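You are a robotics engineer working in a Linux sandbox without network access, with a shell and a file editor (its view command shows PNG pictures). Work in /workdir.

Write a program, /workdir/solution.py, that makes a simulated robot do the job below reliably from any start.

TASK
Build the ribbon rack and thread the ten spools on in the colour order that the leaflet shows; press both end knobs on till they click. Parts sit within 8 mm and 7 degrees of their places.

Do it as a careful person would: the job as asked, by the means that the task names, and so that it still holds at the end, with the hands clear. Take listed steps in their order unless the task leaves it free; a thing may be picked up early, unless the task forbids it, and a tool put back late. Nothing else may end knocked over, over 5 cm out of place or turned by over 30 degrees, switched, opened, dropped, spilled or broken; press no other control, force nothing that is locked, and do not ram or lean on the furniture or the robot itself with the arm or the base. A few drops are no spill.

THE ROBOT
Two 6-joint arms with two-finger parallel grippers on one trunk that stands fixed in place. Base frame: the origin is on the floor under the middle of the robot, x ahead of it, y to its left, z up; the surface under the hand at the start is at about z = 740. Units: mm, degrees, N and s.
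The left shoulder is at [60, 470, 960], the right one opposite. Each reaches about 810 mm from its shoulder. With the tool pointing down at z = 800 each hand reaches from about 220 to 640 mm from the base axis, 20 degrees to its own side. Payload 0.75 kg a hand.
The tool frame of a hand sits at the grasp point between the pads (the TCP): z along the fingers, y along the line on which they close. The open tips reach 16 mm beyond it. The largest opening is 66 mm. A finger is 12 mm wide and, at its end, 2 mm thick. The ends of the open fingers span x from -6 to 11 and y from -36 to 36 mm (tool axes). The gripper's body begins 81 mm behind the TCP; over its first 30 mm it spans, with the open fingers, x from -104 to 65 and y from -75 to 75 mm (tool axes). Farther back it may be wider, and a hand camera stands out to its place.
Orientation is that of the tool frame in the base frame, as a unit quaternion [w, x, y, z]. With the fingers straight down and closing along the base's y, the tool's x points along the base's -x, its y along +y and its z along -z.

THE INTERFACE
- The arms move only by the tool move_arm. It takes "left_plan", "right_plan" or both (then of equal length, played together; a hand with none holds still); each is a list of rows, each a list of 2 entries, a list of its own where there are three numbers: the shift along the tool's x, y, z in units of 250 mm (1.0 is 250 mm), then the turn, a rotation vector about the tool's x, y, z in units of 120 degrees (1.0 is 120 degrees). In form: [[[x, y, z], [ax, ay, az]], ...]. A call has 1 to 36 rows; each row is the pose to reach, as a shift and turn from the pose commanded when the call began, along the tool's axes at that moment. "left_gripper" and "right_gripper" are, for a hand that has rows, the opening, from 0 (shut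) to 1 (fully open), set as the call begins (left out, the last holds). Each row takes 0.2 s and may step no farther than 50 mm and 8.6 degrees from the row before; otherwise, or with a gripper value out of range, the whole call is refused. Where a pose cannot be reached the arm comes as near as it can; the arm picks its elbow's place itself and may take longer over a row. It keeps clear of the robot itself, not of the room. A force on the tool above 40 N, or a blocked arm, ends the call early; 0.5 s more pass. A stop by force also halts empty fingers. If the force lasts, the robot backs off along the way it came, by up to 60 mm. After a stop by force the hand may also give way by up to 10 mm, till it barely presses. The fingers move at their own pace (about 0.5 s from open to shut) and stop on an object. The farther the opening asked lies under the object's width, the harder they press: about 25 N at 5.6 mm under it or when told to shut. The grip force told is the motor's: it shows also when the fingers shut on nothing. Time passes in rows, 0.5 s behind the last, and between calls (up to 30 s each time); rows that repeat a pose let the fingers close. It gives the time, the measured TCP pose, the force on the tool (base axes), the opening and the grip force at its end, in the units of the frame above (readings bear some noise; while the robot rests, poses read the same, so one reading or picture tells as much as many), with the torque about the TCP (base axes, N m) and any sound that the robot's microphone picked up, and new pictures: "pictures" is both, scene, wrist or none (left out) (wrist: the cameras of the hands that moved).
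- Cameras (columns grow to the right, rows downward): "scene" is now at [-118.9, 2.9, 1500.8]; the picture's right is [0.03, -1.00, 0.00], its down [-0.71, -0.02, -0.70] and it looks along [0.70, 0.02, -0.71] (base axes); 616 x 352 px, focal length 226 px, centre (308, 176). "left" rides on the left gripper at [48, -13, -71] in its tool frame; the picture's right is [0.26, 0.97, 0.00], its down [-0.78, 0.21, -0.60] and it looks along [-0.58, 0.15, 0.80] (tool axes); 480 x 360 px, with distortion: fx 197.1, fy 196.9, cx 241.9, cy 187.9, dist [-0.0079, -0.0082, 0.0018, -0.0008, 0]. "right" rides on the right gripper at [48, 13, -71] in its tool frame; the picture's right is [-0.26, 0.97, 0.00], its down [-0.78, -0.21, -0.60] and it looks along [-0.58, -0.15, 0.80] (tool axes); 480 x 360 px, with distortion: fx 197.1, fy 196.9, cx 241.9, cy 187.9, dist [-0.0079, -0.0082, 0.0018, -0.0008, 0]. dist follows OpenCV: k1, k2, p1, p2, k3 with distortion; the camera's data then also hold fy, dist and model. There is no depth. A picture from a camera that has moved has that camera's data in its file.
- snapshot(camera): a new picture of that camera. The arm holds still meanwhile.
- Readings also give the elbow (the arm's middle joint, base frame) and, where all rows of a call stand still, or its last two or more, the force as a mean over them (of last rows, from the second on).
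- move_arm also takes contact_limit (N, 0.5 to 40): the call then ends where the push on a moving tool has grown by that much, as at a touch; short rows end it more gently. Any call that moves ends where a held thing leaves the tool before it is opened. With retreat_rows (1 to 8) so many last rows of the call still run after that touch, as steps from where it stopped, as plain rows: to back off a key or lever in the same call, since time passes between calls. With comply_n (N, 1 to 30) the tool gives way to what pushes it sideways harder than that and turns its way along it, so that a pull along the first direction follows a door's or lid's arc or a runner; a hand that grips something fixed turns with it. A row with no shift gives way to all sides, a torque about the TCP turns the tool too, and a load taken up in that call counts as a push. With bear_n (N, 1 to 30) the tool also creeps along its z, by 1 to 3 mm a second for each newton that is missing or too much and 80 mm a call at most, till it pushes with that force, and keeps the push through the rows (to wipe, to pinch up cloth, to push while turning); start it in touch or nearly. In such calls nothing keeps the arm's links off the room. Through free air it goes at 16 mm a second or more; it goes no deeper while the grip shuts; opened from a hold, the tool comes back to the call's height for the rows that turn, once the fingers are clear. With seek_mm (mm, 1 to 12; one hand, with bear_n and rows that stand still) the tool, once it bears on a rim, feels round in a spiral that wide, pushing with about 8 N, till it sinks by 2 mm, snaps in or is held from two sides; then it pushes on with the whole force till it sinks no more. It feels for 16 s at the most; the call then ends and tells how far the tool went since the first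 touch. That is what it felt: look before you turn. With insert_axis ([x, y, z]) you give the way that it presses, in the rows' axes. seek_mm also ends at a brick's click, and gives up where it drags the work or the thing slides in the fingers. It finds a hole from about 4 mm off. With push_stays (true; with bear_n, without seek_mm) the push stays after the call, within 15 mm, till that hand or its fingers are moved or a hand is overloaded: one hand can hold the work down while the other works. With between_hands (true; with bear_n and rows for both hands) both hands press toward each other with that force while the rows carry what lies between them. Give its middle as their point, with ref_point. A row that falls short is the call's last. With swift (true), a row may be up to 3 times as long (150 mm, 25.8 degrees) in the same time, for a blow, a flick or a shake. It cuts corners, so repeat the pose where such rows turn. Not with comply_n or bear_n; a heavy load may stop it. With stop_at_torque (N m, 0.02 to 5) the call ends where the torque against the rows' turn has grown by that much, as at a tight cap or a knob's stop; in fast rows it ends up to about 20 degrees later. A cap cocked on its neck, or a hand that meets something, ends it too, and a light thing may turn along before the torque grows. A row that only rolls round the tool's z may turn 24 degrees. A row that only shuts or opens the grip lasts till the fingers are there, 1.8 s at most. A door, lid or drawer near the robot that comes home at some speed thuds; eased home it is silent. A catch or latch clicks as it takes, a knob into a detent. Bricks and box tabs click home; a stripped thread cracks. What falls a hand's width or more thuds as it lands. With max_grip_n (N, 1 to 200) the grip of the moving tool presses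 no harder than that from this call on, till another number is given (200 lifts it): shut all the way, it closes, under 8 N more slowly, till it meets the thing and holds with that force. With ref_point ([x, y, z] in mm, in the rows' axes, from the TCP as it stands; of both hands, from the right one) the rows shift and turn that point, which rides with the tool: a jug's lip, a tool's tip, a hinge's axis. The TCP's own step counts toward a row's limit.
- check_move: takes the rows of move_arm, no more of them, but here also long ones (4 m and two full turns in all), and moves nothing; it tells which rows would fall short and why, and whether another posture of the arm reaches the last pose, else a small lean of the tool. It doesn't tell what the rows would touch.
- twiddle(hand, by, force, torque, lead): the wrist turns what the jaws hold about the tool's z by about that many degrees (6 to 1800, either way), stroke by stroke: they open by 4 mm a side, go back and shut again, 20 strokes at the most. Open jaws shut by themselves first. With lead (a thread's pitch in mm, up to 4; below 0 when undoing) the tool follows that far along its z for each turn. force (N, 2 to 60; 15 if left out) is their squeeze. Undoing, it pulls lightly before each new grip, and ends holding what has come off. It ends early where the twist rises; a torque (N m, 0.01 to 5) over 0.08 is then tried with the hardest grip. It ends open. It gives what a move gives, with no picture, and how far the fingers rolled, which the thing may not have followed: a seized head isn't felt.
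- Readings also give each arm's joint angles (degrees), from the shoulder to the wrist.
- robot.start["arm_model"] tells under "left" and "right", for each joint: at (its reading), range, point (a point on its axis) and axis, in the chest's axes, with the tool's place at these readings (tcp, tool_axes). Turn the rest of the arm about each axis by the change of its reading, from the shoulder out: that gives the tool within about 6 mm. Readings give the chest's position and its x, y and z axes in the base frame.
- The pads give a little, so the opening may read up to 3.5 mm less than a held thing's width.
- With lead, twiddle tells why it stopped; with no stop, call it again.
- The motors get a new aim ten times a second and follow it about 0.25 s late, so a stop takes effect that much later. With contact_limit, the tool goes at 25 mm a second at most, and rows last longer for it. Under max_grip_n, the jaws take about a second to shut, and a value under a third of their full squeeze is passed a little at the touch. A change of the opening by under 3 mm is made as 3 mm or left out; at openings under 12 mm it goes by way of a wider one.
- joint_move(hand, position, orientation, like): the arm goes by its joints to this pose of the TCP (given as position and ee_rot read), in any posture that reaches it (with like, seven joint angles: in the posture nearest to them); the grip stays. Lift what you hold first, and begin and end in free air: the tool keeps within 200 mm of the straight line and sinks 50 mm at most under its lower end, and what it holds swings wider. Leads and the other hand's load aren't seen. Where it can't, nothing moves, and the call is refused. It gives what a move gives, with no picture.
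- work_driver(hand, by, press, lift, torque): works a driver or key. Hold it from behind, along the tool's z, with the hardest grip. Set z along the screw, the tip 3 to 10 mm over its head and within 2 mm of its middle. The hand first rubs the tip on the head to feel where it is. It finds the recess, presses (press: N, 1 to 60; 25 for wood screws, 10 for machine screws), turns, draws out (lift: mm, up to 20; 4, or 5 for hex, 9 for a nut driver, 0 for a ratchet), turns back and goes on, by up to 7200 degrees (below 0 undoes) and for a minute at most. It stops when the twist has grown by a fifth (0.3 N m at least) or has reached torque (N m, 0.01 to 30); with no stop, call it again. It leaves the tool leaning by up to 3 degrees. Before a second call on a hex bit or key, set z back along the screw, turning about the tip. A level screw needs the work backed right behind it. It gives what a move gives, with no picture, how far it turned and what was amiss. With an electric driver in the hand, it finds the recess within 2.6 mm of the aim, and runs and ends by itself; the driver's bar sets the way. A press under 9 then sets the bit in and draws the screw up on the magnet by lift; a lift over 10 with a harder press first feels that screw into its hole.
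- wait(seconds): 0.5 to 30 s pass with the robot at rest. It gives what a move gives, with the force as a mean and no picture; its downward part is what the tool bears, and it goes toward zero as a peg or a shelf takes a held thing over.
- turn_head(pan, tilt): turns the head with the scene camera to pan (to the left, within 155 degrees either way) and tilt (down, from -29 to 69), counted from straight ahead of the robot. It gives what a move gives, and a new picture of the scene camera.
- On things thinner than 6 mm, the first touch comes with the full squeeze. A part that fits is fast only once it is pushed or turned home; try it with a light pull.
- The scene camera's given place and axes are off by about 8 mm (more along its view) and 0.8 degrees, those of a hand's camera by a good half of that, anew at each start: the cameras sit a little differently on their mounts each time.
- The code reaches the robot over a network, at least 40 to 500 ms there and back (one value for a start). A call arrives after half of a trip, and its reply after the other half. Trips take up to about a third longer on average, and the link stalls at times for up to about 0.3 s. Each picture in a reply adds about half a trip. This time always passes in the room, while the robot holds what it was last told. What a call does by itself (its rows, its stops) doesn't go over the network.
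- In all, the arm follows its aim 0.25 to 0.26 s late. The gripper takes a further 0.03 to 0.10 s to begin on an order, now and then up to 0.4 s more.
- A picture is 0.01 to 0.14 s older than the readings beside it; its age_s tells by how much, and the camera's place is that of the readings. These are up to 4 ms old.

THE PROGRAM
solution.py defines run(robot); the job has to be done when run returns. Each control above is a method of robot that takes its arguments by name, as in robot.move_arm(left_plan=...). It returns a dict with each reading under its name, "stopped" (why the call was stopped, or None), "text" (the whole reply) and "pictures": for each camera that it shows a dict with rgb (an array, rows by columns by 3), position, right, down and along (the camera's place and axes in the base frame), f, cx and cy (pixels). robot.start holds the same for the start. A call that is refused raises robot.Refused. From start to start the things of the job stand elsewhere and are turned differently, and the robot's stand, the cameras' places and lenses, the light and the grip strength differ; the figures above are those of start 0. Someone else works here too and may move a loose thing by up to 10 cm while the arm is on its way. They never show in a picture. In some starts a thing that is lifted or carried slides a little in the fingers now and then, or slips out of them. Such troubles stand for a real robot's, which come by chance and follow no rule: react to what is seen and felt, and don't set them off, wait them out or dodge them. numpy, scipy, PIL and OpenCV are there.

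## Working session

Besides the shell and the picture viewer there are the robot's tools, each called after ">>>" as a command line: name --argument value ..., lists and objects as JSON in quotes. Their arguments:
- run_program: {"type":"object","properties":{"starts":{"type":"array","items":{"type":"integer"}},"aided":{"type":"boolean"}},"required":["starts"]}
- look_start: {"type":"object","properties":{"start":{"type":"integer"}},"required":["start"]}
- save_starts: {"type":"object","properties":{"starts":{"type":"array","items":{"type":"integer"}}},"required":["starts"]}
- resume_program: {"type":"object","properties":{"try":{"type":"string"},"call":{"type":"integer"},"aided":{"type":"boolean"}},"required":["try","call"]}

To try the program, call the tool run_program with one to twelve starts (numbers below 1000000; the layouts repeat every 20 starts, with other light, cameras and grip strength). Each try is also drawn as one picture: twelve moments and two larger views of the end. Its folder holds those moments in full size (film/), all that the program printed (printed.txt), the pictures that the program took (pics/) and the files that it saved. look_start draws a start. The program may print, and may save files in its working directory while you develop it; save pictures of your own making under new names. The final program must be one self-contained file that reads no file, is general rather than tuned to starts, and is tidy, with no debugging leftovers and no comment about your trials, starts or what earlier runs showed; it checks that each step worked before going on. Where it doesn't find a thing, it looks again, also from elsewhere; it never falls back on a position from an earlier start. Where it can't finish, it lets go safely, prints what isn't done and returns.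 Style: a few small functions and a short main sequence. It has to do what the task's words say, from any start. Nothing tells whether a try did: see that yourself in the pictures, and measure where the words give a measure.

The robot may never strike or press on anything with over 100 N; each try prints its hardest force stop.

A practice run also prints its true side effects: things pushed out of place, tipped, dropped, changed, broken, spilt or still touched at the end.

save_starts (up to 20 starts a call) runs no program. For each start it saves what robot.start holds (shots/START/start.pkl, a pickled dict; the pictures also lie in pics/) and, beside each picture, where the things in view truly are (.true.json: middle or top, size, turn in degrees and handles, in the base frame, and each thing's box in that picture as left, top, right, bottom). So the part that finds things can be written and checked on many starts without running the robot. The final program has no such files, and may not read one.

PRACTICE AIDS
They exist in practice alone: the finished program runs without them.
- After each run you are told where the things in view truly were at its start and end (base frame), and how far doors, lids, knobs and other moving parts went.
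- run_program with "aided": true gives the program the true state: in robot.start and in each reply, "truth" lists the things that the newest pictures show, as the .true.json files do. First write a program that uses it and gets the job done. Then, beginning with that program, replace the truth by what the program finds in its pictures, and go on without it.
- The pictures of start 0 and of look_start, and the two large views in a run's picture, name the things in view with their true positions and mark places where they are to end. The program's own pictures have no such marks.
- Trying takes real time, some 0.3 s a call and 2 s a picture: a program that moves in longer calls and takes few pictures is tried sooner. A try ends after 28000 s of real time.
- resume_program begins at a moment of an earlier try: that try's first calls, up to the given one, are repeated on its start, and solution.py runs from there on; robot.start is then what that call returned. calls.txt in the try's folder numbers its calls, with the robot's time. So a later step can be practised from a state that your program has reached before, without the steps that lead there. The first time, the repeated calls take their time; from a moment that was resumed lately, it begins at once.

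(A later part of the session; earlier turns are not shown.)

>>> run_program --starts '[5008,5010,5014,5011,5016,6005,6006,6007,6009,6013,6017,6001]'

```text
start 5008: the program ran to its end; ended at 1344 s after 553 calls; force stops 0; side effects: none; picture: runs/055_start5008/film.png
truly, at the start (base frame, mm): white upright middle [480.0, 251.0, 797.0], turned -90.0 degrees; headed rod middle [342.0, 104.0, 767.0], turned 0.0 degrees; blue ribbon spool middle [471.0, -105.0, 772.0], turned 0.0 degrees; purple ribbon spool middle [388.0, -161.0, 772.0], turned 0.0 degrees; pink ribbon spool middle [554.0, -105.0, 772.0], turned 0.0 degrees; grey ribbon spool middle [388.0, -49.0, 772.0], turned 0.0 degrees; black ribbon spool middle [305.0, -105.0, 772.0], turned 0.0 degrees; headed rod middle [286.0, 104.0, 767.0], turned 0.0 degrees; red ribbon spool middle [554.0, -161.0, 772.0], turned 0.0 degrees; orange ribbon spool middle [305.0, -49.0, 772.0], turned 0.0 degrees; yellow ribbon spool middle [471.0, -161.0, 772.0], turned 0.0 degrees; green ribbon spool middle [305.0, -161.0, 772.0], turned 0.0 degrees; teal ribbon spool middle [388.0, -105.0, 772.0], turned 0.0 degrees; white tie bar middle [372.0, 310.0, 765.0], turned -14.0 degrees; brown end knob middle [325.0, 330.0, 761.0], turned 0.0 degrees; brown end knob middle [325.0, 267.0, 761.0], turned 0.0 degrees
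truly, at the end (base frame, mm): white upright middle [475.0, 156.0, 805.0], turned -90.0 degrees; headed rod middle [518.0, 102.0, 823.0], turned 166.0 degrees; blue ribbon spool middle [518.0, 121.0, 821.0], turned 4.0 degrees; purple ribbon spool middle [517.0, 101.0, 820.0], turned 8.0 degrees; pink ribbon spool middle [517.0, 81.0, 819.0], turned 3.0 degrees; grey ribbon spool middle [517.0, 61.0, 819.0], turned 78.0 degrees; black ribbon spool middle [517.0, 41.0, 818.0], turned 174.0 degrees; headed rod middle [431.0, 102.0, 823.0], turned 13.0 degrees; red ribbon spool middle [432.0, 121.0, 821.0], turned 1.0 degrees; orange ribbon spool middle [432.0, 101.0, 820.0], turned 7.0 degrees; yellow ribbon spool middle [431.0, 81.0, 819.0], turned 175.0 degrees; green ribbon spool middle [431.0, 61.0, 819.0], turned 175.0 degrees; teal ribbon spool middle [430.0, 41.0, 818.0], turned 7.0 degrees; white tie bar middle [474.0, 26.0, 819.0], turned -90.0 degrees; brown end knob middle [430.0, 11.0, 820.0], turned -173.0 degrees; brown end knob middle [517.0, 11.0, 820.0], turned -178.0 degrees
The rack is built.

start 5010: the program ran to its end; ended at 1351 s after 602 calls; force stops 0; side effects: none; picture: runs/055_start5010/film.png
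truly, at the start (base frame, mm): white upright middle [432.0, 326.0, 797.0], turned 2.0 degrees; headed rod middle [392.0, 104.0, 767.0], turned 0.0 degrees; blue ribbon spool middle [521.0, -105.0, 772.0], turned 0.0 degrees; purple ribbon spool middle [438.0, -161.0, 772.0], turned 0.0 degrees; pink ribbon spool middle [604.0, -105.0, 772.0], turned 0.0 degrees; grey ribbon spool middle [438.0, -49.0, 772.0], turned 0.0 degrees; black ribbon spool middle [355.0, -105.0, 772.0], turned 0.0 degrees; headed rod middle [336.0, 104.0, 767.0], turned 0.0 degrees; red ribbon spool middle [604.0, -161.0, 772.0], turned 0.0 degrees; orange ribbon spool middle [355.0, -49.0, 772.0], turned 0.0 degrees; yellow ribbon spool middle [521.0, -161.0, 772.0], turned 0.0 degrees; green ribbon spool middle [355.0, -161.0, 772.0], turned 0.0 degrees; teal ribbon spool middle [438.0, -105.0, 772.0], turned 0.0 degrees; white tie bar middle [608.0, 285.0, 765.0], turned 5.0 degrees; brown end knob middle [375.0, 330.0, 761.0], turned 0.0 degrees; brown end knob middle [375.0, 267.0, 761.0], turned 0.0 degrees
truly, at the end (base frame, mm): white upright middle [524.0, 155.0, 805.0], turned 90.0 degrees; headed rod middle [567.0, 101.0, 823.0], turned 14.0 degrees; blue ribbon spool middle [567.0, 121.0, 821.0], turned 3.0 degrees; purple ribbon spool middle [567.0, 101.0, 820.0], turned 2.0 degrees; pink ribbon spool middle [567.0, 81.0, 819.0], turned 3.0 degrees; grey ribbon spool middle [566.0, 61.0, 819.0], turned 8.0 degrees; black ribbon spool middle [566.0, 41.0, 818.0], turned 2.0 degrees; headed rod middle [481.0, 101.0, 823.0], turned 13.0 degrees; red ribbon spool middle [481.0, 120.0, 821.0], turned 4.0 degrees; orange ribbon spool middle [480.0, 100.0, 820.0], turned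 5.0 degrees; yellow ribbon spool middle [480.0, 80.0, 819.0], turned 1.0 degrees; green ribbon spool middle [480.0, 60.0, 819.0], turned 1.0 degrees; teal ribbon spool middle [479.0, 40.0, 818.0], turned 0.0 degrees; white tie bar middle [523.0, 26.0, 819.0], turned 90.0 degrees; brown end knob middle [480.0, 10.0, 820.0], turned -176.0 degrees; brown end knob middle [566.0, 10.0, 820.0], turned -179.0 degrees
The rack is built.

start 5014: the program ran to its end; ended at 1521 s after 657 calls; force stops 0; side effects: none; picture: runs/055_start5014/film.png
truly, at the start (base frame, mm): white upright middle [580.0, 201.0, 797.0], turned -90.0 degrees; headed rod middle [442.0, 54.0, 767.0], turned 0.0 degrees; blue ribbon spool middle [571.0, -155.0, 772.0], turned 0.0 degrees; purple ribbon spool middle [488.0, -211.0, 772.0], turned 0.0 degrees; pink ribbon spool middle [654.0, -155.0, 772.0], turned 0.0 degrees; grey ribbon spool middle [488.0, -99.0, 772.0], turned 0.0 degrees; black ribbon spool middle [405.0, -155.0, 772.0], turned 0.0 degrees; headed rod middle [386.0, 54.0, 767.0], turned 0.0 degrees; red ribbon spool middle [654.0, -211.0, 772.0], turned 0.0 degrees; orange ribbon spool middle [405.0, -99.0, 772.0], turned 0.0 degrees; yellow ribbon spool middle [571.0, -211.0, 772.0], turned 0.0 degrees; green ribbon spool middle [405.0, -211.0, 772.0], turned 0.0 degrees; teal ribbon spool middle [488.0, -155.0, 772.0], turned 0.0 degrees; white tie bar middle [568.0, 337.0, 756.0], turned 93.0 degrees; brown end knob middle [425.0, 280.0, 761.0], turned 0.0 degrees; brown end knob middle [425.0, 217.0, 761.0], turned 0.0 degrees
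truly, at the end (base frame, mm): white upright middle [576.0, 105.0, 805.0], turned -90.0 degrees; headed rod middle [619.0, 52.0, 823.0], turned 14.0 degrees; blue ribbon spool middle [618.0, 73.0, 821.0], turned 2.0 degrees; purple ribbon spool middle [618.0, 53.0, 820.0], turned 2.0 degrees; pink ribbon spool middle [619.0, 33.0, 819.0], turned 4.0 degrees; grey ribbon spool middle [618.0, 13.0, 819.0], turned 2.0 degrees; black ribbon spool middle [619.0, -7.0, 818.0], turned 2.0 degrees; headed rod middle [532.0, 52.0, 823.0], turned 14.0 degrees; red ribbon spool middle [533.0, 73.0, 821.0], turned 8.0 degrees; orange ribbon spool middle [532.0, 53.0, 820.0], turned 3.0 degrees; yellow ribbon spool middle [532.0, 33.0, 819.0], turned 1.0 degrees; green ribbon spool middle [532.0, 13.0, 819.0], turned 4.0 degrees; teal ribbon spool middle [532.0, -7.0, 818.0], turned 2.0 degrees; white tie bar middle [575.0, -21.0, 819.0], turned -90.0 degrees; brown end knob middle [531.0, -39.0, 820.0], turned -177.0 degrees; brown end knob middle [618.0, -39.0, 820.0], turned -178.0 degrees
The rack is built.

start 5011: the program ran to its end; ended at 1261 s after 551 calls; force stops 0; side effects: none; picture: runs/055_start5011/film.png
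truly, at the start (base frame, mm): white upright middle [501.0, 308.0, 797.0], turned -77.0 degrees; headed rod middle [342.0, 154.0, 767.0], turned 0.0 degrees; blue ribbon spool middle [471.0, -55.0, 772.0], turned 0.0 degrees; purple ribbon spool middle [388.0, -111.0, 772.0], turned 0.0 degrees; pink ribbon spool middle [554.0, -55.0, 772.0], turned 0.0 degrees; grey ribbon spool middle [388.0, 1.0, 772.0], turned 0.0 degrees; black ribbon spool middle [305.0, -55.0, 772.0], turned 0.0 degrees; headed rod middle [286.0, 154.0, 767.0], turned 0.0 degrees; red ribbon spool middle [554.0, -111.0, 772.0], turned 0.0 degrees; orange ribbon spool middle [305.0, 1.0, 772.0], turned 0.0 degrees; yellow ribbon spool middle [471.0, -111.0, 772.0], turned 0.0 degrees; green ribbon spool middle [305.0, -111.0, 772.0], turned 0.0 degrees; teal ribbon spool middle [388.0, -55.0, 772.0], turned 0.0 degrees; white tie bar middle [392.0, 364.0, 765.0], turned -2.0 degrees; brown end knob middle [325.0, 380.0, 761.0], turned 0.0 degrees; brown end knob middle [325.0, 317.0, 761.0], turned 0.0 degrees
truly, at the end (base frame, mm): white upright middle [475.0, 205.0, 805.0], turned -90.0 degrees; headed rod middle [517.0, 152.0, 823.0], turned 166.0 degrees; blue ribbon spool middle [518.0, 170.0, 821.0], turned 7.0 degrees; purple ribbon spool middle [517.0, 150.0, 820.0], turned 7.0 degrees; pink ribbon spool middle [517.0, 130.0, 819.0], turned 1.0 degrees; grey ribbon spool middle [517.0, 110.0, 819.0], turned 3.0 degrees; black ribbon spool middle [516.0, 90.0, 818.0], turned 0.0 degrees; headed rod middle [431.0, 152.0, 823.0], turned 13.0 degrees; red ribbon spool middle [431.0, 170.0, 821.0], turned 2.0 degrees; orange ribbon spool middle [431.0, 150.0, 820.0], turned 176.0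 degrees; yellow ribbon spool middle [430.0, 130.0, 819.0], turned 7.0 degrees; green ribbon spool middle [430.0, 110.0, 819.0], turned 8.0 degrees; teal ribbon spool middle [430.0, 90.0, 818.0], turned 134.0 degrees; white tie bar middle [473.0, 76.0, 819.0], turned 90.0 degrees; brown end knob middle [430.0, 61.0, 820.0], turned -178.0 degrees; brown end knob middle [516.0, 61.0, 820.0], turned -180.0 degrees
The rack is built.

start 5016: the program ran to its end; ended at 1513 s after 621 calls; force stops 0; side effects: none; picture: runs/055_start5016/film.png
truly, at the start (base frame, mm): white upright middle [480.0, 251.0, 797.0], turned -90.0 degrees; headed rod middle [342.0, 104.0, 767.0], turned 0.0 degrees; blue ribbon spool middle [471.0, -105.0, 772.0], turned 0.0 degrees; purple ribbon spool middle [388.0, -161.0, 772.0], turned 0.0 degrees; pink ribbon spool middle [554.0, -105.0, 772.0], turned 0.0 degrees; grey ribbon spool middle [388.0, -49.0, 772.0], turned 0.0 degrees; black ribbon spool middle [305.0, -105.0, 772.0], turned 0.0 degrees; headed rod middle [286.0, 104.0, 767.0], turned 0.0 degrees; red ribbon spool middle [554.0, -161.0, 772.0], turned 0.0 degrees; orange ribbon spool middle [305.0, -49.0, 772.0], turned 0.0 degrees; yellow ribbon spool middle [471.0, -161.0, 772.0], turned 0.0 degrees; green ribbon spool middle [305.0, -161.0, 772.0], turned 0.0 degrees; teal ribbon spool middle [388.0, -105.0, 772.0], turned 0.0 degrees; white tie bar middle [574.0, 350.0, 765.0], turned 114.0 degrees; brown end knob middle [325.0, 330.0, 761.0], turned 0.0 degrees; brown end knob middle [325.0, 267.0, 761.0], turned 0.0 degrees
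truly, at the end (base frame, mm): white upright middle [474.0, 156.0, 805.0], turned -90.0 degrees; headed rod middle [517.0, 102.0, 823.0], turned 167.0 degrees; blue ribbon spool middle [517.0, 121.0, 821.0], turned 8.0 degrees; purple ribbon spool middle [517.0, 101.0, 820.0], turned 8.0 degrees; pink ribbon spool middle [517.0, 81.0, 819.0], turned 8.0 degrees; grey ribbon spool middle [517.0, 61.0, 819.0], turned 8.0 degrees; black ribbon spool middle [518.0, 41.0, 818.0], turned 176.0 degrees; headed rod middle [431.0, 102.0, 823.0], turned 12.0 degrees; red ribbon spool middle [431.0, 120.0, 821.0], turned 4.0 degrees; orange ribbon spool middle [431.0, 100.0, 820.0], turned 8.0 degrees; yellow ribbon spool middle [431.0, 80.0, 819.0], turned 8.0 degrees; green ribbon spool middle [431.0, 60.0, 819.0], turned 8.0 degrees; teal ribbon spool middle [431.0, 40.0, 818.0], turned 8.0 degrees; white tie bar middle [475.0, 26.0, 819.0], turned 90.0 degrees; brown end knob middle [431.0, 11.0, 820.0], turned -166.0 degrees; brown end knob middle [518.0, 11.0, 820.0], turned -177.0 degrees
Trouble: the upright jams in the slot.
The rack is built.

start 6005: the program ran to its end; ended at 2516 s after 944 calls; force stops 0; side effects: none; picture: runs/055_start6005/film.png
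truly, at the start (base frame, mm): white upright middle [530.0, 351.0, 797.0], turned -90.0 degrees; headed rod middle [392.0, 204.0, 767.0], turned 0.0 degrees; blue ribbon spool middle [521.0, -5.0, 772.0], turned 0.0 degrees; purple ribbon spool middle [438.0, -61.0, 772.0], turned 0.0 degrees; pink ribbon spool middle [604.0, -5.0, 772.0], turned 0.0 degrees; grey ribbon spool middle [438.0, 51.0, 772.0], turned 0.0 degrees; black ribbon spool middle [355.0, -5.0, 772.0], turned 0.0 degrees; headed rod middle [336.0, 204.0, 767.0], turned 0.0 degrees; red ribbon spool middle [604.0, -61.0, 772.0], turned 0.0 degrees; orange ribbon spool middle [355.0, 51.0, 772.0], turned 0.0 degrees; yellow ribbon spool middle [521.0, -61.0, 772.0], turned 0.0 degrees; green ribbon spool middle [355.0, -61.0, 772.0], turned 0.0 degrees; teal ribbon spool middle [438.0, -5.0, 772.0], turned 0.0 degrees; white tie bar middle [530.0, 434.0, 765.0], turned -90.0 degrees; brown end knob middle [375.0, 430.0, 761.0], turned 0.0 degrees; brown end knob middle [375.0, 367.0, 761.0], turned 0.0 degrees
truly, at the end (base frame, mm): white upright middle [522.0, 255.0, 805.0], turned -88.0 degrees; blue ribbon spool middle [566.0, 220.0, 821.0], turned 10.0 degrees; purple ribbon spool middle [567.0, 200.0, 820.0], turned 10.0 degrees; pink ribbon spool middle [568.0, 180.0, 819.0], turned 30.0 degrees; grey ribbon spool middle [568.0, 160.0, 819.0], turned 4.0 degrees; black ribbon spool middle [570.0, 140.0, 818.0], turned 4.0 degrees; red ribbon spool middle [480.0, 220.0, 821.0], turned 11.0 degrees; orange ribbon spool middle [481.0, 198.0, 820.0], turned 178.0 degrees; yellow ribbon spool middle [482.0, 178.0, 819.0], turned 10.0 degrees; green ribbon spool middle [482.0, 158.0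, 819.0], turned 10.0 degrees; teal ribbon spool middle [483.0, 138.0, 818.0], turned 10.0 degrees; white tie bar middle [526.0, 125.0, 819.0], turned 92.0 degrees; brown end knob middle [483.0, 109.0, 820.0], turned -178.0 degrees; brown end knob middle [570.0, 111.0, 820.0], turned 3.0 degrees; large thumb nut middle [360.0, 540.0, 757.0], turned -90.0 degrees; large thumb nut middle [360.0, 598.0, 757.0], turned -90.0 degrees
Trouble: the upright jams in the slot.
Trouble: the far knob is not where it should be.
Trouble: the near knob is not where it should be.
Trouble: the near knob is not where it should be.
The rack is built.

start 6006: the program ran to its end; ended at 1688 s after 615 calls; force stops 0; side effects: none; picture: runs/055_start6006/film.png
truly, at the start (base frame, mm): white upright middle [530.0, 351.0, 797.0], turned -90.0 degrees; headed rod middle [392.0, 204.0, 767.0], turned 0.0 degrees; blue ribbon spool middle [521.0, -5.0, 772.0], turned 0.0 degrees; purple ribbon spool middle [438.0, -61.0, 772.0], turned 0.0 degrees; pink ribbon spool middle [604.0, -5.0, 772.0], turned 0.0 degrees; grey ribbon spool middle [438.0, 51.0, 772.0], turned 0.0 degrees; black ribbon spool middle [355.0, -5.0, 772.0], turned 0.0 degrees; headed rod middle [336.0, 204.0, 767.0], turned 0.0 degrees; red ribbon spool middle [604.0, -61.0, 772.0], turned 0.0 degrees; orange ribbon spool middle [355.0, 51.0, 772.0], turned 0.0 degrees; yellow ribbon spool middle [521.0, -61.0, 772.0], turned 0.0 degrees; green ribbon spool middle [355.0, -61.0, 772.0], turned 0.0 degrees; teal ribbon spool middle [438.0, -5.0, 772.0], turned 0.0 degrees; white tie bar middle [590.0, 435.0, 765.0], turned 124.0 degrees; brown end knob middle [375.0, 430.0, 761.0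], turned 0.0 degrees; brown end knob middle [375.0, 367.0, 761.0], turned 0.0 degrees
truly, at the end (base frame, mm): white upright middle [525.0, 256.0, 805.0], turned -90.0 degrees; headed rod middle [569.0, 202.0, 823.0], turned 166.0 degrees; blue ribbon spool middle [569.0, 220.0, 821.0], turned 76.0 degrees; purple ribbon spool middle [569.0, 200.0, 820.0], turned 52.0 degrees; pink ribbon spool middle [569.0, 180.0, 819.0], turned 11.0 degrees; grey ribbon spool middle [569.0, 160.0, 819.0], turned 8.0 degrees; black ribbon spool middle [569.0, 140.0, 818.0], turned 1.0 degrees; headed rod middle [482.0, 202.0, 823.0], turned 14.0 degrees; red ribbon spool middle [482.0, 220.0, 821.0], turned 4.0 degrees; orange ribbon spool middle [482.0, 200.0, 820.0], turned 8.0 degrees; yellow ribbon spool middle [483.0, 180.0, 819.0], turned 3.0 degrees; green ribbon spool middle [482.0, 160.0, 819.0], turned 172.0 degrees; teal ribbon spool middle [482.0, 140.0, 818.0], turned 3.0 degrees; white tie bar middle [526.0, 125.0, 819.0], turned 90.0 degrees; brown end knob middle [375.0, 429.0, 761.0], turned 0.0 degrees; brown end knob middle [628.0, 78.0, 759.0], turned -60.0 degrees
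Trouble: the far knob is not where it should be.
Trouble: no hand reaches there.
Trouble: no hand reaches there.
Trouble: no hand reaches there.
Trouble: no hand reaches there.
Trouble: no hand reaches there.
Trouble: no hand reaches there.
Trouble: no hand reaches there.
Not done: far knob, near knob, last check.

start 6007: the program ran to its end; ended at 1468 s after 639 calls; force stops 0; side effects: none; picture: runs/055_start6007/film.png
truly, at the start (base frame, mm): white upright middle [480.0, 351.0, 797.0], turned -90.0 degrees; headed rod middle [342.0, 204.0, 767.0], turned 0.0 degrees; blue ribbon spool middle [471.0, -5.0, 772.0], turned 0.0 degrees; purple ribbon spool middle [388.0, -61.0, 772.0], turned 0.0 degrees; pink ribbon spool middle [554.0, -5.0, 772.0], turned 0.0 degrees; grey ribbon spool middle [388.0, 51.0, 772.0], turned 0.0 degrees; black ribbon spool middle [305.0, -5.0, 772.0], turned 0.0 degrees; headed rod middle [286.0, 204.0, 767.0], turned 0.0 degrees; red ribbon spool middle [554.0, -61.0, 772.0], turned 0.0 degrees; orange ribbon spool middle [305.0, 51.0, 772.0], turned 0.0 degrees; yellow ribbon spool middle [471.0, -61.0, 772.0], turned 0.0 degrees; green ribbon spool middle [305.0, -61.0, 772.0], turned 0.0 degrees; teal ribbon spool middle [388.0, -5.0, 772.0], turned 0.0 degrees; white tie bar middle [604.0, 251.0, 765.0], turned -178.0 degrees; brown end knob middle [325.0, 430.0, 761.0], turned 0.0 degrees; brown end knob middle [325.0, 367.0, 761.0], turned 0.0 degrees
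truly, at the end (base frame, mm): white upright middle [475.0, 255.0, 805.0], turned -90.0 degrees; blue ribbon spool middle [518.0, 219.0, 821.0], turned 8.0 degrees; purple ribbon spool middle [517.0, 199.0, 820.0], turned 8.0 degrees; pink ribbon spool middle [518.0, 179.0, 819.0], turned 37.0 degrees; grey ribbon spool middle [518.0, 159.0, 819.0], turned 3.0 degrees; black ribbon spool middle [517.0, 139.0, 818.0], turned 3.0 degrees; red ribbon spool middle [432.0, 219.0, 821.0], turned 2.0 degrees; orange ribbon spool middle [432.0, 199.0, 820.0], turned 172.0 degrees; yellow ribbon spool middle [432.0, 179.0, 819.0], turned 2.0 degrees; green ribbon spool middle [432.0, 160.0, 819.0], turned 8.0 degrees; teal ribbon spool middle [432.0, 140.0, 818.0], turned 8.0 degrees; white tie bar middle [475.0, 125.0, 819.0], turned -90.0 degrees; brown end knob middle [432.0, 110.0, 820.0], turned -178.0 degrees; brown end knob middle [517.0, 110.0, 820.0], turned -179.0 degrees; large thumb nut middle [310.0, 540.0, 757.0], turned -90.0 degrees; orange hand wheel middle [490.0, 541.0, 774.0], turned 0.0 degrees
Trouble: no hand reaches there.
The rack is built.

start 6009: the program ran to its end; ended at 2063 s after 832 calls; force stops 0; side effects: none; picture: runs/055_start6009/film.png
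truly, at the start (base frame, mm): white upright middle [580.0, 251.0, 797.0], turned -90.0 degrees; headed rod middle [442.0, 104.0, 767.0], turned 0.0 degrees; blue ribbon spool middle [571.0, -105.0, 772.0], turned 0.0 degrees; purple ribbon spool middle [488.0, -161.0, 772.0], turned 0.0 degrees; pink ribbon spool middle [654.0, -105.0, 772.0], turned 0.0 degrees; grey ribbon spool middle [488.0, -49.0, 772.0], turned 0.0 degrees; black ribbon spool middle [405.0, -105.0, 772.0], turned 0.0 degrees; headed rod middle [386.0, 104.0, 767.0], turned 0.0 degrees; red ribbon spool middle [654.0, -161.0, 772.0], turned 0.0 degrees; orange ribbon spool middle [405.0, -49.0, 772.0], turned 0.0 degrees; yellow ribbon spool middle [571.0, -161.0, 772.0], turned 0.0 degrees; green ribbon spool middle [405.0, -161.0, 772.0], turned 0.0 degrees; teal ribbon spool middle [488.0, -105.0, 772.0], turned 0.0 degrees; white tie bar middle [580.0, 334.0, 765.0], turned -90.0 degrees; brown end knob middle [425.0, 330.0, 761.0], turned 0.0 degrees; brown end knob middle [425.0, 267.0, 761.0], turned 0.0 degrees
truly, at the end (base frame, mm): white upright middle [577.0, 155.0, 805.0], turned -90.0 degrees; headed rod middle [620.0, 101.0, 823.0], turned 13.0 degrees; blue ribbon spool middle [621.0, 120.0, 821.0], turned 2.0 degrees; purple ribbon spool middle [620.0, 100.0, 820.0], turned 8.0 degrees; pink ribbon spool middle [620.0, 80.0, 819.0], turned 8.0 degrees; grey ribbon spool middle [620.0, 60.0, 819.0], turned 1.0 degrees; black ribbon spool middle [620.0, 40.0, 818.0], turned 3.0 degrees; headed rod middle [534.0, 101.0, 823.0], turned 4.0 degrees; red ribbon spool middle [534.0, 119.0, 821.0], turned 9.0 degrees; orange ribbon spool middle [534.0, 99.0, 820.0], turned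 4.0 degrees; yellow ribbon spool middle [534.0, 79.0, 819.0], turned 2.0 degrees; green ribbon spool middle [534.0, 59.0, 819.0], turned 9.0 degrees; teal ribbon spool middle [534.0, 39.0, 818.0], turned 2.0 degrees; white tie bar middle [576.0, 25.0, 819.0], turned -90.0 degrees; brown end knob middle [534.0, 10.0, 820.0], turned 178.0 degrees; brown end knob middle [619.0, 10.0, 820.0], turned -179.0 degrees
Trouble: the near knob is not where it should be.
Trouble: the near knob does not go on its rod.
The rack is built.

start 6013: the program ran to its end; ended at 1712 s after 680 calls; force stops 0; side effects: none; picture: runs/055_start6013/film.png
truly, at the start (base frame, mm): white upright middle [468.0, 263.0, 797.0], turned 71.0 degrees; headed rod middle [342.0, 104.0, 767.0], turned 0.0 degrees; blue ribbon spool middle [471.0, -105.0, 772.0], turned 0.0 degrees; purple ribbon spool middle [388.0, -161.0, 772.0], turned 0.0 degrees; pink ribbon spool middle [554.0, -105.0, 772.0], turned 0.0 degrees; grey ribbon spool middle [388.0, -49.0, 772.0], turned 0.0 degrees; black ribbon spool middle [305.0, -105.0, 772.0], turned 0.0 degrees; headed rod middle [286.0, 104.0, 767.0], turned 0.0 degrees; red ribbon spool middle [554.0, -161.0, 772.0], turned 0.0 degrees; orange ribbon spool middle [305.0, -49.0, 772.0], turned 0.0 degrees; yellow ribbon spool middle [471.0, -161.0, 772.0], turned 0.0 degrees; green ribbon spool middle [305.0, -161.0, 772.0], turned 0.0 degrees; teal ribbon spool middle [388.0, -105.0, 772.0], turned 0.0 degrees; white tie bar middle [513.0, 370.0, 765.0], turned -100.0 degrees; brown end knob middle [325.0, 330.0, 761.0], turned 0.0 degrees; brown end knob middle [325.0, 267.0, 761.0], turned 0.0 degrees
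truly, at the end (base frame, mm): white upright middle [475.0, 156.0, 805.0], turned 90.0 degrees; headed rod middle [518.0, 102.0, 823.0], turned 166.0 degrees; blue ribbon spool middle [518.0, 120.0, 821.0], turned 4.0 degrees; purple ribbon spool middle [518.0, 100.0, 820.0], turned 4.0 degrees; pink ribbon spool middle [518.0, 80.0, 819.0], turned 4.0 degrees; grey ribbon spool middle [518.0, 60.0, 819.0], turned 4.0 degrees; black ribbon spool middle [519.0, 40.0, 818.0], turned 172.0 degrees; headed rod middle [432.0, 102.0, 823.0], turned 12.0 degrees; red ribbon spool middle [432.0, 121.0, 821.0], turned 7.0 degrees; orange ribbon spool middle [431.0, 101.0, 820.0], turned 7.0 degrees; yellow ribbon spool middle [431.0, 81.0, 819.0], turned 171.0 degrees; green ribbon spool middle [431.0, 61.0, 819.0], turned 7.0 degrees; teal ribbon spool middle [431.0, 41.0, 818.0], turned 7.0 degrees; white tie bar middle [475.0, 26.0, 819.0], turned 90.0 degrees; brown end knob middle [431.0, 11.0, 820.0], turned -170.0 degrees; brown end knob middle [518.0, 11.0, 820.0], turned -178.0 degrees
Trouble: the near knob is not where it should be.
The rack is built.

start 6017: the program ran to its end; ended at 2564 s after 840 calls; force stops 0; side effects: none; picture: runs/055_start6017/film.png
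truly, at the start (base frame, mm): white upright middle [580.0, 201.0, 797.0], turned -90.0 degrees; headed rod middle [442.0, 54.0, 767.0], turned 0.0 degrees; blue ribbon spool middle [571.0, -155.0, 772.0], turned 0.0 degrees; purple ribbon spool middle [488.0, -211.0, 772.0], turned 0.0 degrees; pink ribbon spool middle [654.0, -155.0, 772.0], turned 0.0 degrees; grey ribbon spool middle [488.0, -99.0, 772.0], turned 0.0 degrees; black ribbon spool middle [405.0, -155.0, 772.0], turned 0.0 degrees; headed rod middle [386.0, 54.0, 767.0], turned 0.0 degrees; red ribbon spool middle [654.0, -211.0, 772.0], turned 0.0 degrees; orange ribbon spool middle [405.0, -99.0, 772.0], turned 0.0 degrees; yellow ribbon spool middle [571.0, -211.0, 772.0], turned 0.0 degrees; green ribbon spool middle [405.0, -211.0, 772.0], turned 0.0 degrees; teal ribbon spool middle [488.0, -155.0, 772.0], turned 0.0 degrees; white tie bar middle [549.0, 299.0, 765.0], turned -89.0 degrees; brown end knob middle [425.0, 280.0, 761.0], turned 0.0 degrees; brown end knob middle [425.0, 217.0, 761.0], turned 0.0 degrees
truly, at the end (base frame, mm): white upright middle [576.0, 105.0, 805.0], turned -90.0 degrees; headed rod middle [619.0, 51.0, 823.0], turned 13.0 degrees; blue ribbon spool middle [619.0, 69.0, 821.0], turned 4.0 degrees; purple ribbon spool middle [619.0, 49.0, 820.0], turned 2.0 degrees; pink ribbon spool middle [619.0, 29.0, 819.0], turned 3.0 degrees; grey ribbon spool middle [618.0, 9.0, 819.0], turned 2.0 degrees; black ribbon spool middle [618.0, -11.0, 818.0], turned 2.0 degrees; headed rod middle [533.0, 51.0, 823.0], turned 13.0 degrees; red ribbon spool middle [533.0, 69.0, 821.0], turned 2.0 degrees; orange ribbon spool middle [533.0, 49.0, 820.0], turned 4.0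 degrees; yellow ribbon spool middle [534.0, 29.0, 819.0], turned 2.0 degrees; green ribbon spool middle [533.0, 9.0, 818.0], turned 4.0 degrees; teal ribbon spool middle [533.0, -11.0, 818.0], turned 3.0 degrees; white tie bar middle [576.0, -25.0, 819.0], turned 90.0 degrees; brown end knob middle [615.0, -61.0, 761.0], turned -156.0 degrees; brown end knob middle [618.0, -40.0, 820.0], turned -3.0 degrees
Trouble: the far knob is not where it should be.
Trouble: the near knob is not where it should be.
Trouble: no hand reaches there.
Trouble: no hand reaches there.
Trouble: no hand reaches there.
Trouble: no hand reaches there.
Trouble: no hand reaches there.
Trouble: no hand reaches there.
Trouble: no hand reaches there.
Not done: near knob, last check.

start 6001: the program ran to its end; ended at 2251 s after 869 calls; force stops 0; side effects: none; picture: runs/055_start6001/film.png
truly, at the start (base frame, mm): white upright middle [521.0, 180.0, 797.0], turned 138.0 degrees; headed rod middle [342.0, 4.0, 767.0], turned 0.0 degrees; blue ribbon spool middle [471.0, -205.0, 772.0], turned 0.0 degrees; purple ribbon spool middle [388.0, -261.0, 772.0], turned 0.0 degrees; pink ribbon spool middle [554.0, -205.0, 772.0], turned 0.0 degrees; grey ribbon spool middle [388.0, -149.0, 772.0], turned 0.0 degrees; black ribbon spool middle [305.0, -205.0, 772.0], turned 0.0 degrees; headed rod middle [286.0, 4.0, 767.0], turned 0.0 degrees; red ribbon spool middle [554.0, -261.0, 772.0], turned 0.0 degrees; orange ribbon spool middle [305.0, -149.0, 772.0], turned 0.0 degrees; yellow ribbon spool middle [471.0, -261.0, 772.0], turned 0.0 degrees; green ribbon spool middle [305.0, -261.0, 772.0], turned 0.0 degrees; teal ribbon spool middle [388.0, -205.0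, 772.0], turned 0.0 degrees; white tie bar middle [375.0, 268.0, 765.0], turned -97.0 degrees; brown end knob middle [325.0, 230.0, 761.0], turned 0.0 degrees; brown end knob middle [325.0, 167.0, 761.0], turned 0.0 degrees
truly, at the end (base frame, mm): white upright middle [476.0, 53.0, 805.0], turned 90.0 degrees; headed rod middle [518.0, 0.0, 823.0], turned 167.0 degrees; blue ribbon spool middle [519.0, 18.0, 821.0], turned 3.0 degrees; purple ribbon spool middle [519.0, -2.0, 820.0], turned 40.0 degrees; pink ribbon spool middle [519.0, -22.0, 819.0], turned 3.0 degrees; grey ribbon spool middle [519.0, -42.0, 819.0], turned 3.0 degrees; black ribbon spool middle [519.0, -62.0, 818.0], turned 9.0 degrees; headed rod middle [432.0, 0.0, 823.0], turned 13.0 degrees; red ribbon spool middle [433.0, 20.0, 821.0], turned 3.0 degrees; orange ribbon spool middle [433.0, 0.0, 820.0], turned 2.0 degrees; yellow ribbon spool middle [432.0, -20.0, 819.0], turned 4.0 degrees; green ribbon spool middle [432.0, -41.0, 819.0], turned 7.0 degrees; teal ribbon spool middle [433.0, -61.0, 818.0], turned 176.0 degrees; white tie bar middle [476.0, -77.0, 819.0], turned -90.0 degrees; brown end knob middle [432.0, -91.0, 820.0], turned 176.0 degrees; brown end knob middle [518.0, -91.0, 820.0], turned 6.0 degrees
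Trouble: the upright jams in the slot.
Trouble: the near knob is not where it should be.
The rack is built.
```

```bash
cd /workdir/runs; for d in 055_start*; do echo "=== $d"; grep -n -E "##### fit_knob|squeeze|FAILURE|== poke|borne|lead_in|== hand over|== put down|== find|heard|snap|thud" $d/log.txt | awk '/fit_knob/{f=1} f' | cut -c1-210; done > ../view/k055.txt; wc -l ../view/k055.txt; grep -v "no hand reaches" ../view/k055.txt | head -n 330
```

```text
299 ../view/k055.txt
=== 055_start5008
849:##### fit_knob far rod time 946.9
877:== hand over far knob
928:  [469-477] lead_in ('right', np.True_, array([5.5, 0.9, 0.2]))
931:  [477-479] borne True
939:  [484] move_arm {} stopped in row 6 (left hand): the arm was blocked; the commanded pose is now the measured one :: heard: snap | stopped in row 6 (left hand): the arm was blocked; the commanded pose is no
941:  [479-484] squeeze True
953:##### fit_knob near rod time 1130.4
972:== hand over near knob
1023:  [521-529] lead_in ('right', np.True_, array([5.5, 0.7, 0.6]))
1026:  [529-531] borne True
1030:  [534] move_arm {} None :: heard: snap
1032:  [531-534] squeeze True
=== 055_start5010
880:##### fit_knob far rod time 896.1
917:== hand over far knob
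973:  [496-505] lead_in ('right', np.True_, array([5.8, 2.5, 1. ]))
976:  [505-507] borne True
987:  [514] move_arm {} stopped in row 6 (left hand): the arm was blocked; the commanded pose is now the measured one :: heard: snap | stopped in row 6 (left hand): the arm was blocked; the commanded pose is no
989:  [508-514] squeeze True
1001:##### fit_knob near rod time 1124.8
1029:== hand over near knob
1081:  [564-572] lead_in ('right', np.True_, array([5.8, 0.7, 0.4]))
1084:  [572-574] borne True
1086:  [575] move_arm {} None :: heard: snap
1088:  [574-575] squeeze True
=== 055_start5011
860:##### fit_knob far rod time 921.3
879:== hand over far knob
931:  [468-476] lead_in ('right', np.True_, array([5.3, 0.7, 0.2]))
934:  [476-478] borne True
936:  [479] move_arm {} None :: heard: snap
938:  [478-479] squeeze True
948:##### fit_knob near rod time 1068.5
975:== hand over near knob
1026:  [522-530] lead_in ('right', np.True_, array([6.7, 0.4, 0.4]))
1029:  [530-532] borne True
1032:  [534] move_arm {} None :: heard: snap
1034:  [533-534] squeeze True
=== 055_start5014
891:##### fit_knob far rod time 983.9
911:== hand over far knob
966:  [492-501] lead_in ('right', np.True_, array([8.6, 2.3, 1.2]))
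969:  [501-503] borne True
976:  [508] move_arm {} stopped in row 5 (left hand): the arm was blocked; the commanded pose is now the measured one :: left hand out of reach, approached as far as the arm can: row 4 (row 4: the arm would mee
978:  [504-508] squeeze True
987:##### fit_knob near rod time 1156.2
1019:== hand over near knob
1082:  [559-572] lead_in ('right', False, array([11.6,  3.2,  0.7]))
1132:  [585-594] lead_in ('right', np.True_, array([8. , 0.9, 0.5]))
1135:  [594-596] borne True
1148:  [597-603] squeeze True
1151:  [603-605] borne True
1164:== poke on near rod
1181:  [629] move_arm {} stopped in row 6 (left hand): the arm was blocked; the commanded pose is now the measured one :: heard: snap | stopped in row 6 (left hand): the arm was blocked; the commanded pose is n
1183:  [626-629] squeeze True
=== 055_start5016
955:##### fit_knob far rod time 1095.1
977:== hand over far knob
1047:  [526-541] lead_in ('right', np.True_, array([6.7, 2.3, 6. ]))
1050:  [541-543] borne True
1054:  [546] move_arm {} None :: heard: snap
1056:  [544-546] squeeze True
1066:##### fit_knob near rod time 1278.0
1093:== hand over near knob
1144:  [589-597] lead_in ('right', np.True_, array([6.3, 0.5, 0.4]))
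1147:  [597-599] borne True
1152:  [603] move_arm {} None :: heard: snap
1154:  [600-603] squeeze True
=== 055_start6001
1140:##### fit_knob far rod time 1392.4
1217:  [617-630] lead_in ('right', False, array([12.5,  3.2,  0.8]))
1277:  [644-658] lead_in ('right', np.False_, array([10.6,  0.4,  1.4]))
1339:  [672-686] lead_in ('right', np.True_, array([5.8, 1.7, 1. ]))
1342:  [686-688] borne True
1345:  [688-689] squeeze False
1348:  [689-691] borne True
1361:== poke on far rod
1379:  [715] move_arm {} None :: heard: snap
1381:  [714-715] squeeze True
1388:##### fit_knob near rod time 1728.1
1409:== hand over near knob
1465:  [753-761] lead_in ('right', np.True_, array([7.2, 1.3, 0.4]))
1468:  [761-763] borne True
1472:  [764-765] squeeze True
1475:  [765-767] borne True
1485:!! [777] FAILURE in confirm: the near knob is not where it should be @ ['confirm']
1488:== find near knob
1511:##### fit_knob near rod time 1984.5
1566:  [808-816] lead_in ('right', np.True_, array([6.7, 1.9, 0.2]))
1569:  [816-818] borne True
1572:  [818-819] squeeze True
1575:  [819-821] borne True
1588:== poke on near rod
1603:  [842] move_arm {} None :: heard: snap
1605:  [841-842] squeeze True
=== 055_start6005
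986:##### fit_knob far rod time 1120.8
1006:== hand over far knob
1074:  [558-572] lead_in ('right', np.True_, array([6.7, 1.2, 0.3]))
1077:  [572-574] borne True
1081:  [575-576] squeeze False
1084:  [576-578] borne True
1094:!! [588] FAILURE in confirm: the far knob is not where it should be @ ['confirm']
1097:== find far knob
1122:##### fit_knob far rod time 1375.9
1142:== hand over far knob
1160:== hand over far knob
1214:  [644-652] lead_in ('right', np.True_, array([8.2, 1.7, 0.3]))
1217:  [652-654] borne True
1221:  [655-656] squeeze False
1224:  [656-658] borne True
1240:== poke on far rod
1257:  [687] move_arm {} None :: heard: snap
1259:  [686-687] squeeze True
1266:##### fit_knob near rod time 1671.1
1293:== hand over near knob
1345:  [730-738] lead_in ('right', np.True_, array([5.9, 1.6, 0.3]))
1348:  [738-740] borne True
1351:  [740-741] squeeze True
1354:  [741-743] borne True
1364:!! [753] FAILURE in confirm: the near knob is not where it should be @ ['confirm']
1366:== find near knob
1389:##### fit_knob near rod time 1920.7
1409:== hand over near knob
1466:  [791-800] lead_in ('right', np.True_, array([5.9, 2.1, 0.2]))
1469:  [800-802] borne True
1472:  [802-803] squeeze True
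1475:  [803-805] borne True
1498:== poke on near rod
1515:!! [838] FAILURE in confirm: the near knob is not where it should be @ ['confirm']
1520:== find near knob
1552:##### fit_knob near rod time 2236.6
1579:== hand over near knob
1631:  [893-901] lead_in ('right', np.True_, array([4.6, 0.8, 0.3]))
1634:  [901-903] borne True
1637:  [903-904] squeeze True
1640:  [904-906] borne True
1656:== poke on near rod
1671:  [929] move_arm {} None :: heard: snap
1673:  [928-929] squeeze True
=== 055_start6006
879:##### fit_knob far rod time 998.6
898:== hand over far knob
953:  [492-500] lead_in ('right', np.True_, array([3.8, 2.5, 0.4]))
956:  [500-502] borne True
959:  [502-503] squeeze False
962:  [503-505] borne True
972:!! [515] FAILURE in confirm: the far knob is not where it should be @ ['confirm']
975:== find far knob
998:##### fit_knob far rod time 1231.6
1007:== find far knob
1024:##### fit_knob far rod time 1296.5
1033:== find far knob
1055:##### fit_knob far rod time 1370.4
1072:== find far knob
1089:##### fit_knob far rod time 1454.5
1105:== find far knob
1127:##### fit_knob far rod time 1539.0
1136:== find far knob
1153:##### fit_knob far rod time 1603.1
1162:== find far knob
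1184:##### fit_knob far rod time 1667.6
=== 055_start6007
901:##### fit_knob far rod time 969.8
932:== hand over far knob
983:  [499-507] lead_in ('right', np.True_, array([5.5, 0.5, 0.4]))
986:  [507-509] borne True
989:  [509-510] squeeze False
992:  [510-512] borne True
1008:== poke on far rod
1024:  [537] move_arm {} None :: heard: snap
1026:  [535-537] squeeze True
1033:##### fit_knob near rod time 1194.3
1060:== hand over near knob
1111:  [578-586] lead_in ('right', np.True_, array([5.6, 1.3, 0.2]))
1114:  [586-588] borne True
1117:  [588-589] squeeze True
1120:  [589-591] borne True
1136:== poke on near rod
1151:  [615] move_arm {} None :: heard: snap
1153:  [614-615] squeeze True
=== 055_start6009
903:##### fit_knob far rod time 1006.9
939:== hand over far knob
1006:  [507-521] lead_in ('right', np.True_, array([7.4, 0.9, 0.9]))
1009:  [521-523] borne True
1013:  [524-525] squeeze False
1016:  [525-527] borne True
1032:== poke on far rod
1052:  [556] move_arm {} stopped in row 6 (left hand): the arm was blocked; the commanded pose is now the measured one :: heard: snap | stopped in row 6 (left hand): the arm was blocked; the commanded pose is n
1054:  [553-556] squeeze True
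1063:##### fit_knob near rod time 1283.4
1092:== hand over near knob
1151:  [602-613] lead_in ('right', np.True_, array([7.5, 1.9, 0.8]))
1154:  [613-615] borne True
1158:  [616-617] squeeze True
1161:  [617-619] borne True
1171:!! [630] FAILURE in confirm: the near knob is not where it should be @ ['confirm']
1174:== find near knob
1199:##### fit_knob near rod time 1538.1
1267:  [662-675] lead_in ('right', False, array([16.1,  5.7,  0.7]))
1325:  [688-701] lead_in ('right', False, array([15.8,  4.4,  0.7]))
1384:  [715-728] lead_in ('right', False, array([15.5,  4.4,  0.8]))
1397:!! [734] FAILURE in fit_knob: the near knob does not go on its rod @ ['fit_knob', 'press_on']
1399:== put down near knob
1403:== find near knob
1421:##### fit_knob near rod time 1795.0
1440:== hand over near knob
1498:  [776-785] lead_in ('right', np.True_, array([7.1, 1.1, 0.5]))
1501:  [785-787] borne True
1504:  [787-788] squeeze True
1507:  [788-790] borne True
1523:== poke on near rod
1539:  [816] move_arm {} None :: heard: snap
1541:  [815-816] squeeze True
=== 055_start6013
848:##### fit_knob far rod time 903.6
875:== hand over far knob
935:  [470-480] lead_in ('right', np.True_, array([5.9, 2.5, 0.4]))
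938:  [480-482] borne True
941:  [482-483] squeeze False
944:  [483-485] borne True
960:== poke on far rod
975:  [509] move_arm {} None :: heard: snap
977:  [508-509] squeeze True
984:##### fit_knob near rod time 1129.3
1011:== hand over near knob
1062:  [550-558] lead_in ('right', np.True_, array([6.4, 0.4, 0.6]))
1065:  [558-560] borne True
1069:  [561-562] squeeze True
1072:  [562-564] borne True
1082:!! [575] FAILURE in confirm: the near knob is not where it should be @ ['confirm']
1085:== find near knob
1110:##### fit_knob near rod time 1391.1
1131:== hand over near knob
1149:== hand over near knob
1200:  [627-635] lead_in ('right', np.True_, array([6.4, 0.9, 0.3]))
1203:  [635-637] borne True
1206:  [637-638] squeeze True
1209:  [638-640] borne True
1227:== poke on near rod
1243:  [666] move_arm {} None :: heard: snap
1245:  [665-666] squeeze True
=== 055_start6017
883:##### fit_knob far rod time 1067.8
910:== hand over far knob
964:  [494-502] lead_in ('right', np.True_, array([8.2, 2.5, 0.6]))
967:  [502-504] borne True
971:  [505-506] squeeze False
974:  [506-508] borne True
987:== poke on far rod
1005:!! [531] FAILURE in confirm: the far knob is not where it should be @ ['confirm']
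1010:== find far knob
1049:##### fit_knob far rod time 1445.8
1076:== hand over far knob
1096:== hand over far knob
1157:  [607-618] lead_in ('right', np.True_, array([5.5, 2.8, 0.2]))
1160:  [618-620] borne True
1163:  [620-621] squeeze False
1166:  [621-623] borne True
1187:== poke on far rod
1203:  [655] move_arm {} stopped in row 7 (left hand): the arm was blocked; the commanded pose is now the measured one :: heard: snap | stopped in row 7 (left hand): the arm was blocked; the commanded pose is n
1205:  [653-655] squeeze True
1214:##### fit_knob near rod time 1767.6
1236:== hand over near knob
1294:  [697-706] lead_in ('right', np.True_, array([8.2, 0.8, 5.8]))
1297:  [706-708] borne True
1301:  [709-710] squeeze True
1304:  [710-712] borne True
1314:!! [722] FAILURE in confirm: the near knob is not where it should be @ ['confirm']
1316:== find near knob
1340:##### fit_knob near rod time 2012.0
1349:== find near knob
1367:##### fit_knob near rod time 2077.4
1377:== find near knob
1401:##### fit_knob near rod time 2162.9
1417:== find near knob
1435:##### fit_knob near rod time 2249.8
1445:== find near knob
1469:##### fit_knob near rod time 2343.0
1485:== find near knob
1503:##### fit_knob near rod time 2434.6
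1513:== find near knob
1537:##### fit_knob near rod time 2520.4
```

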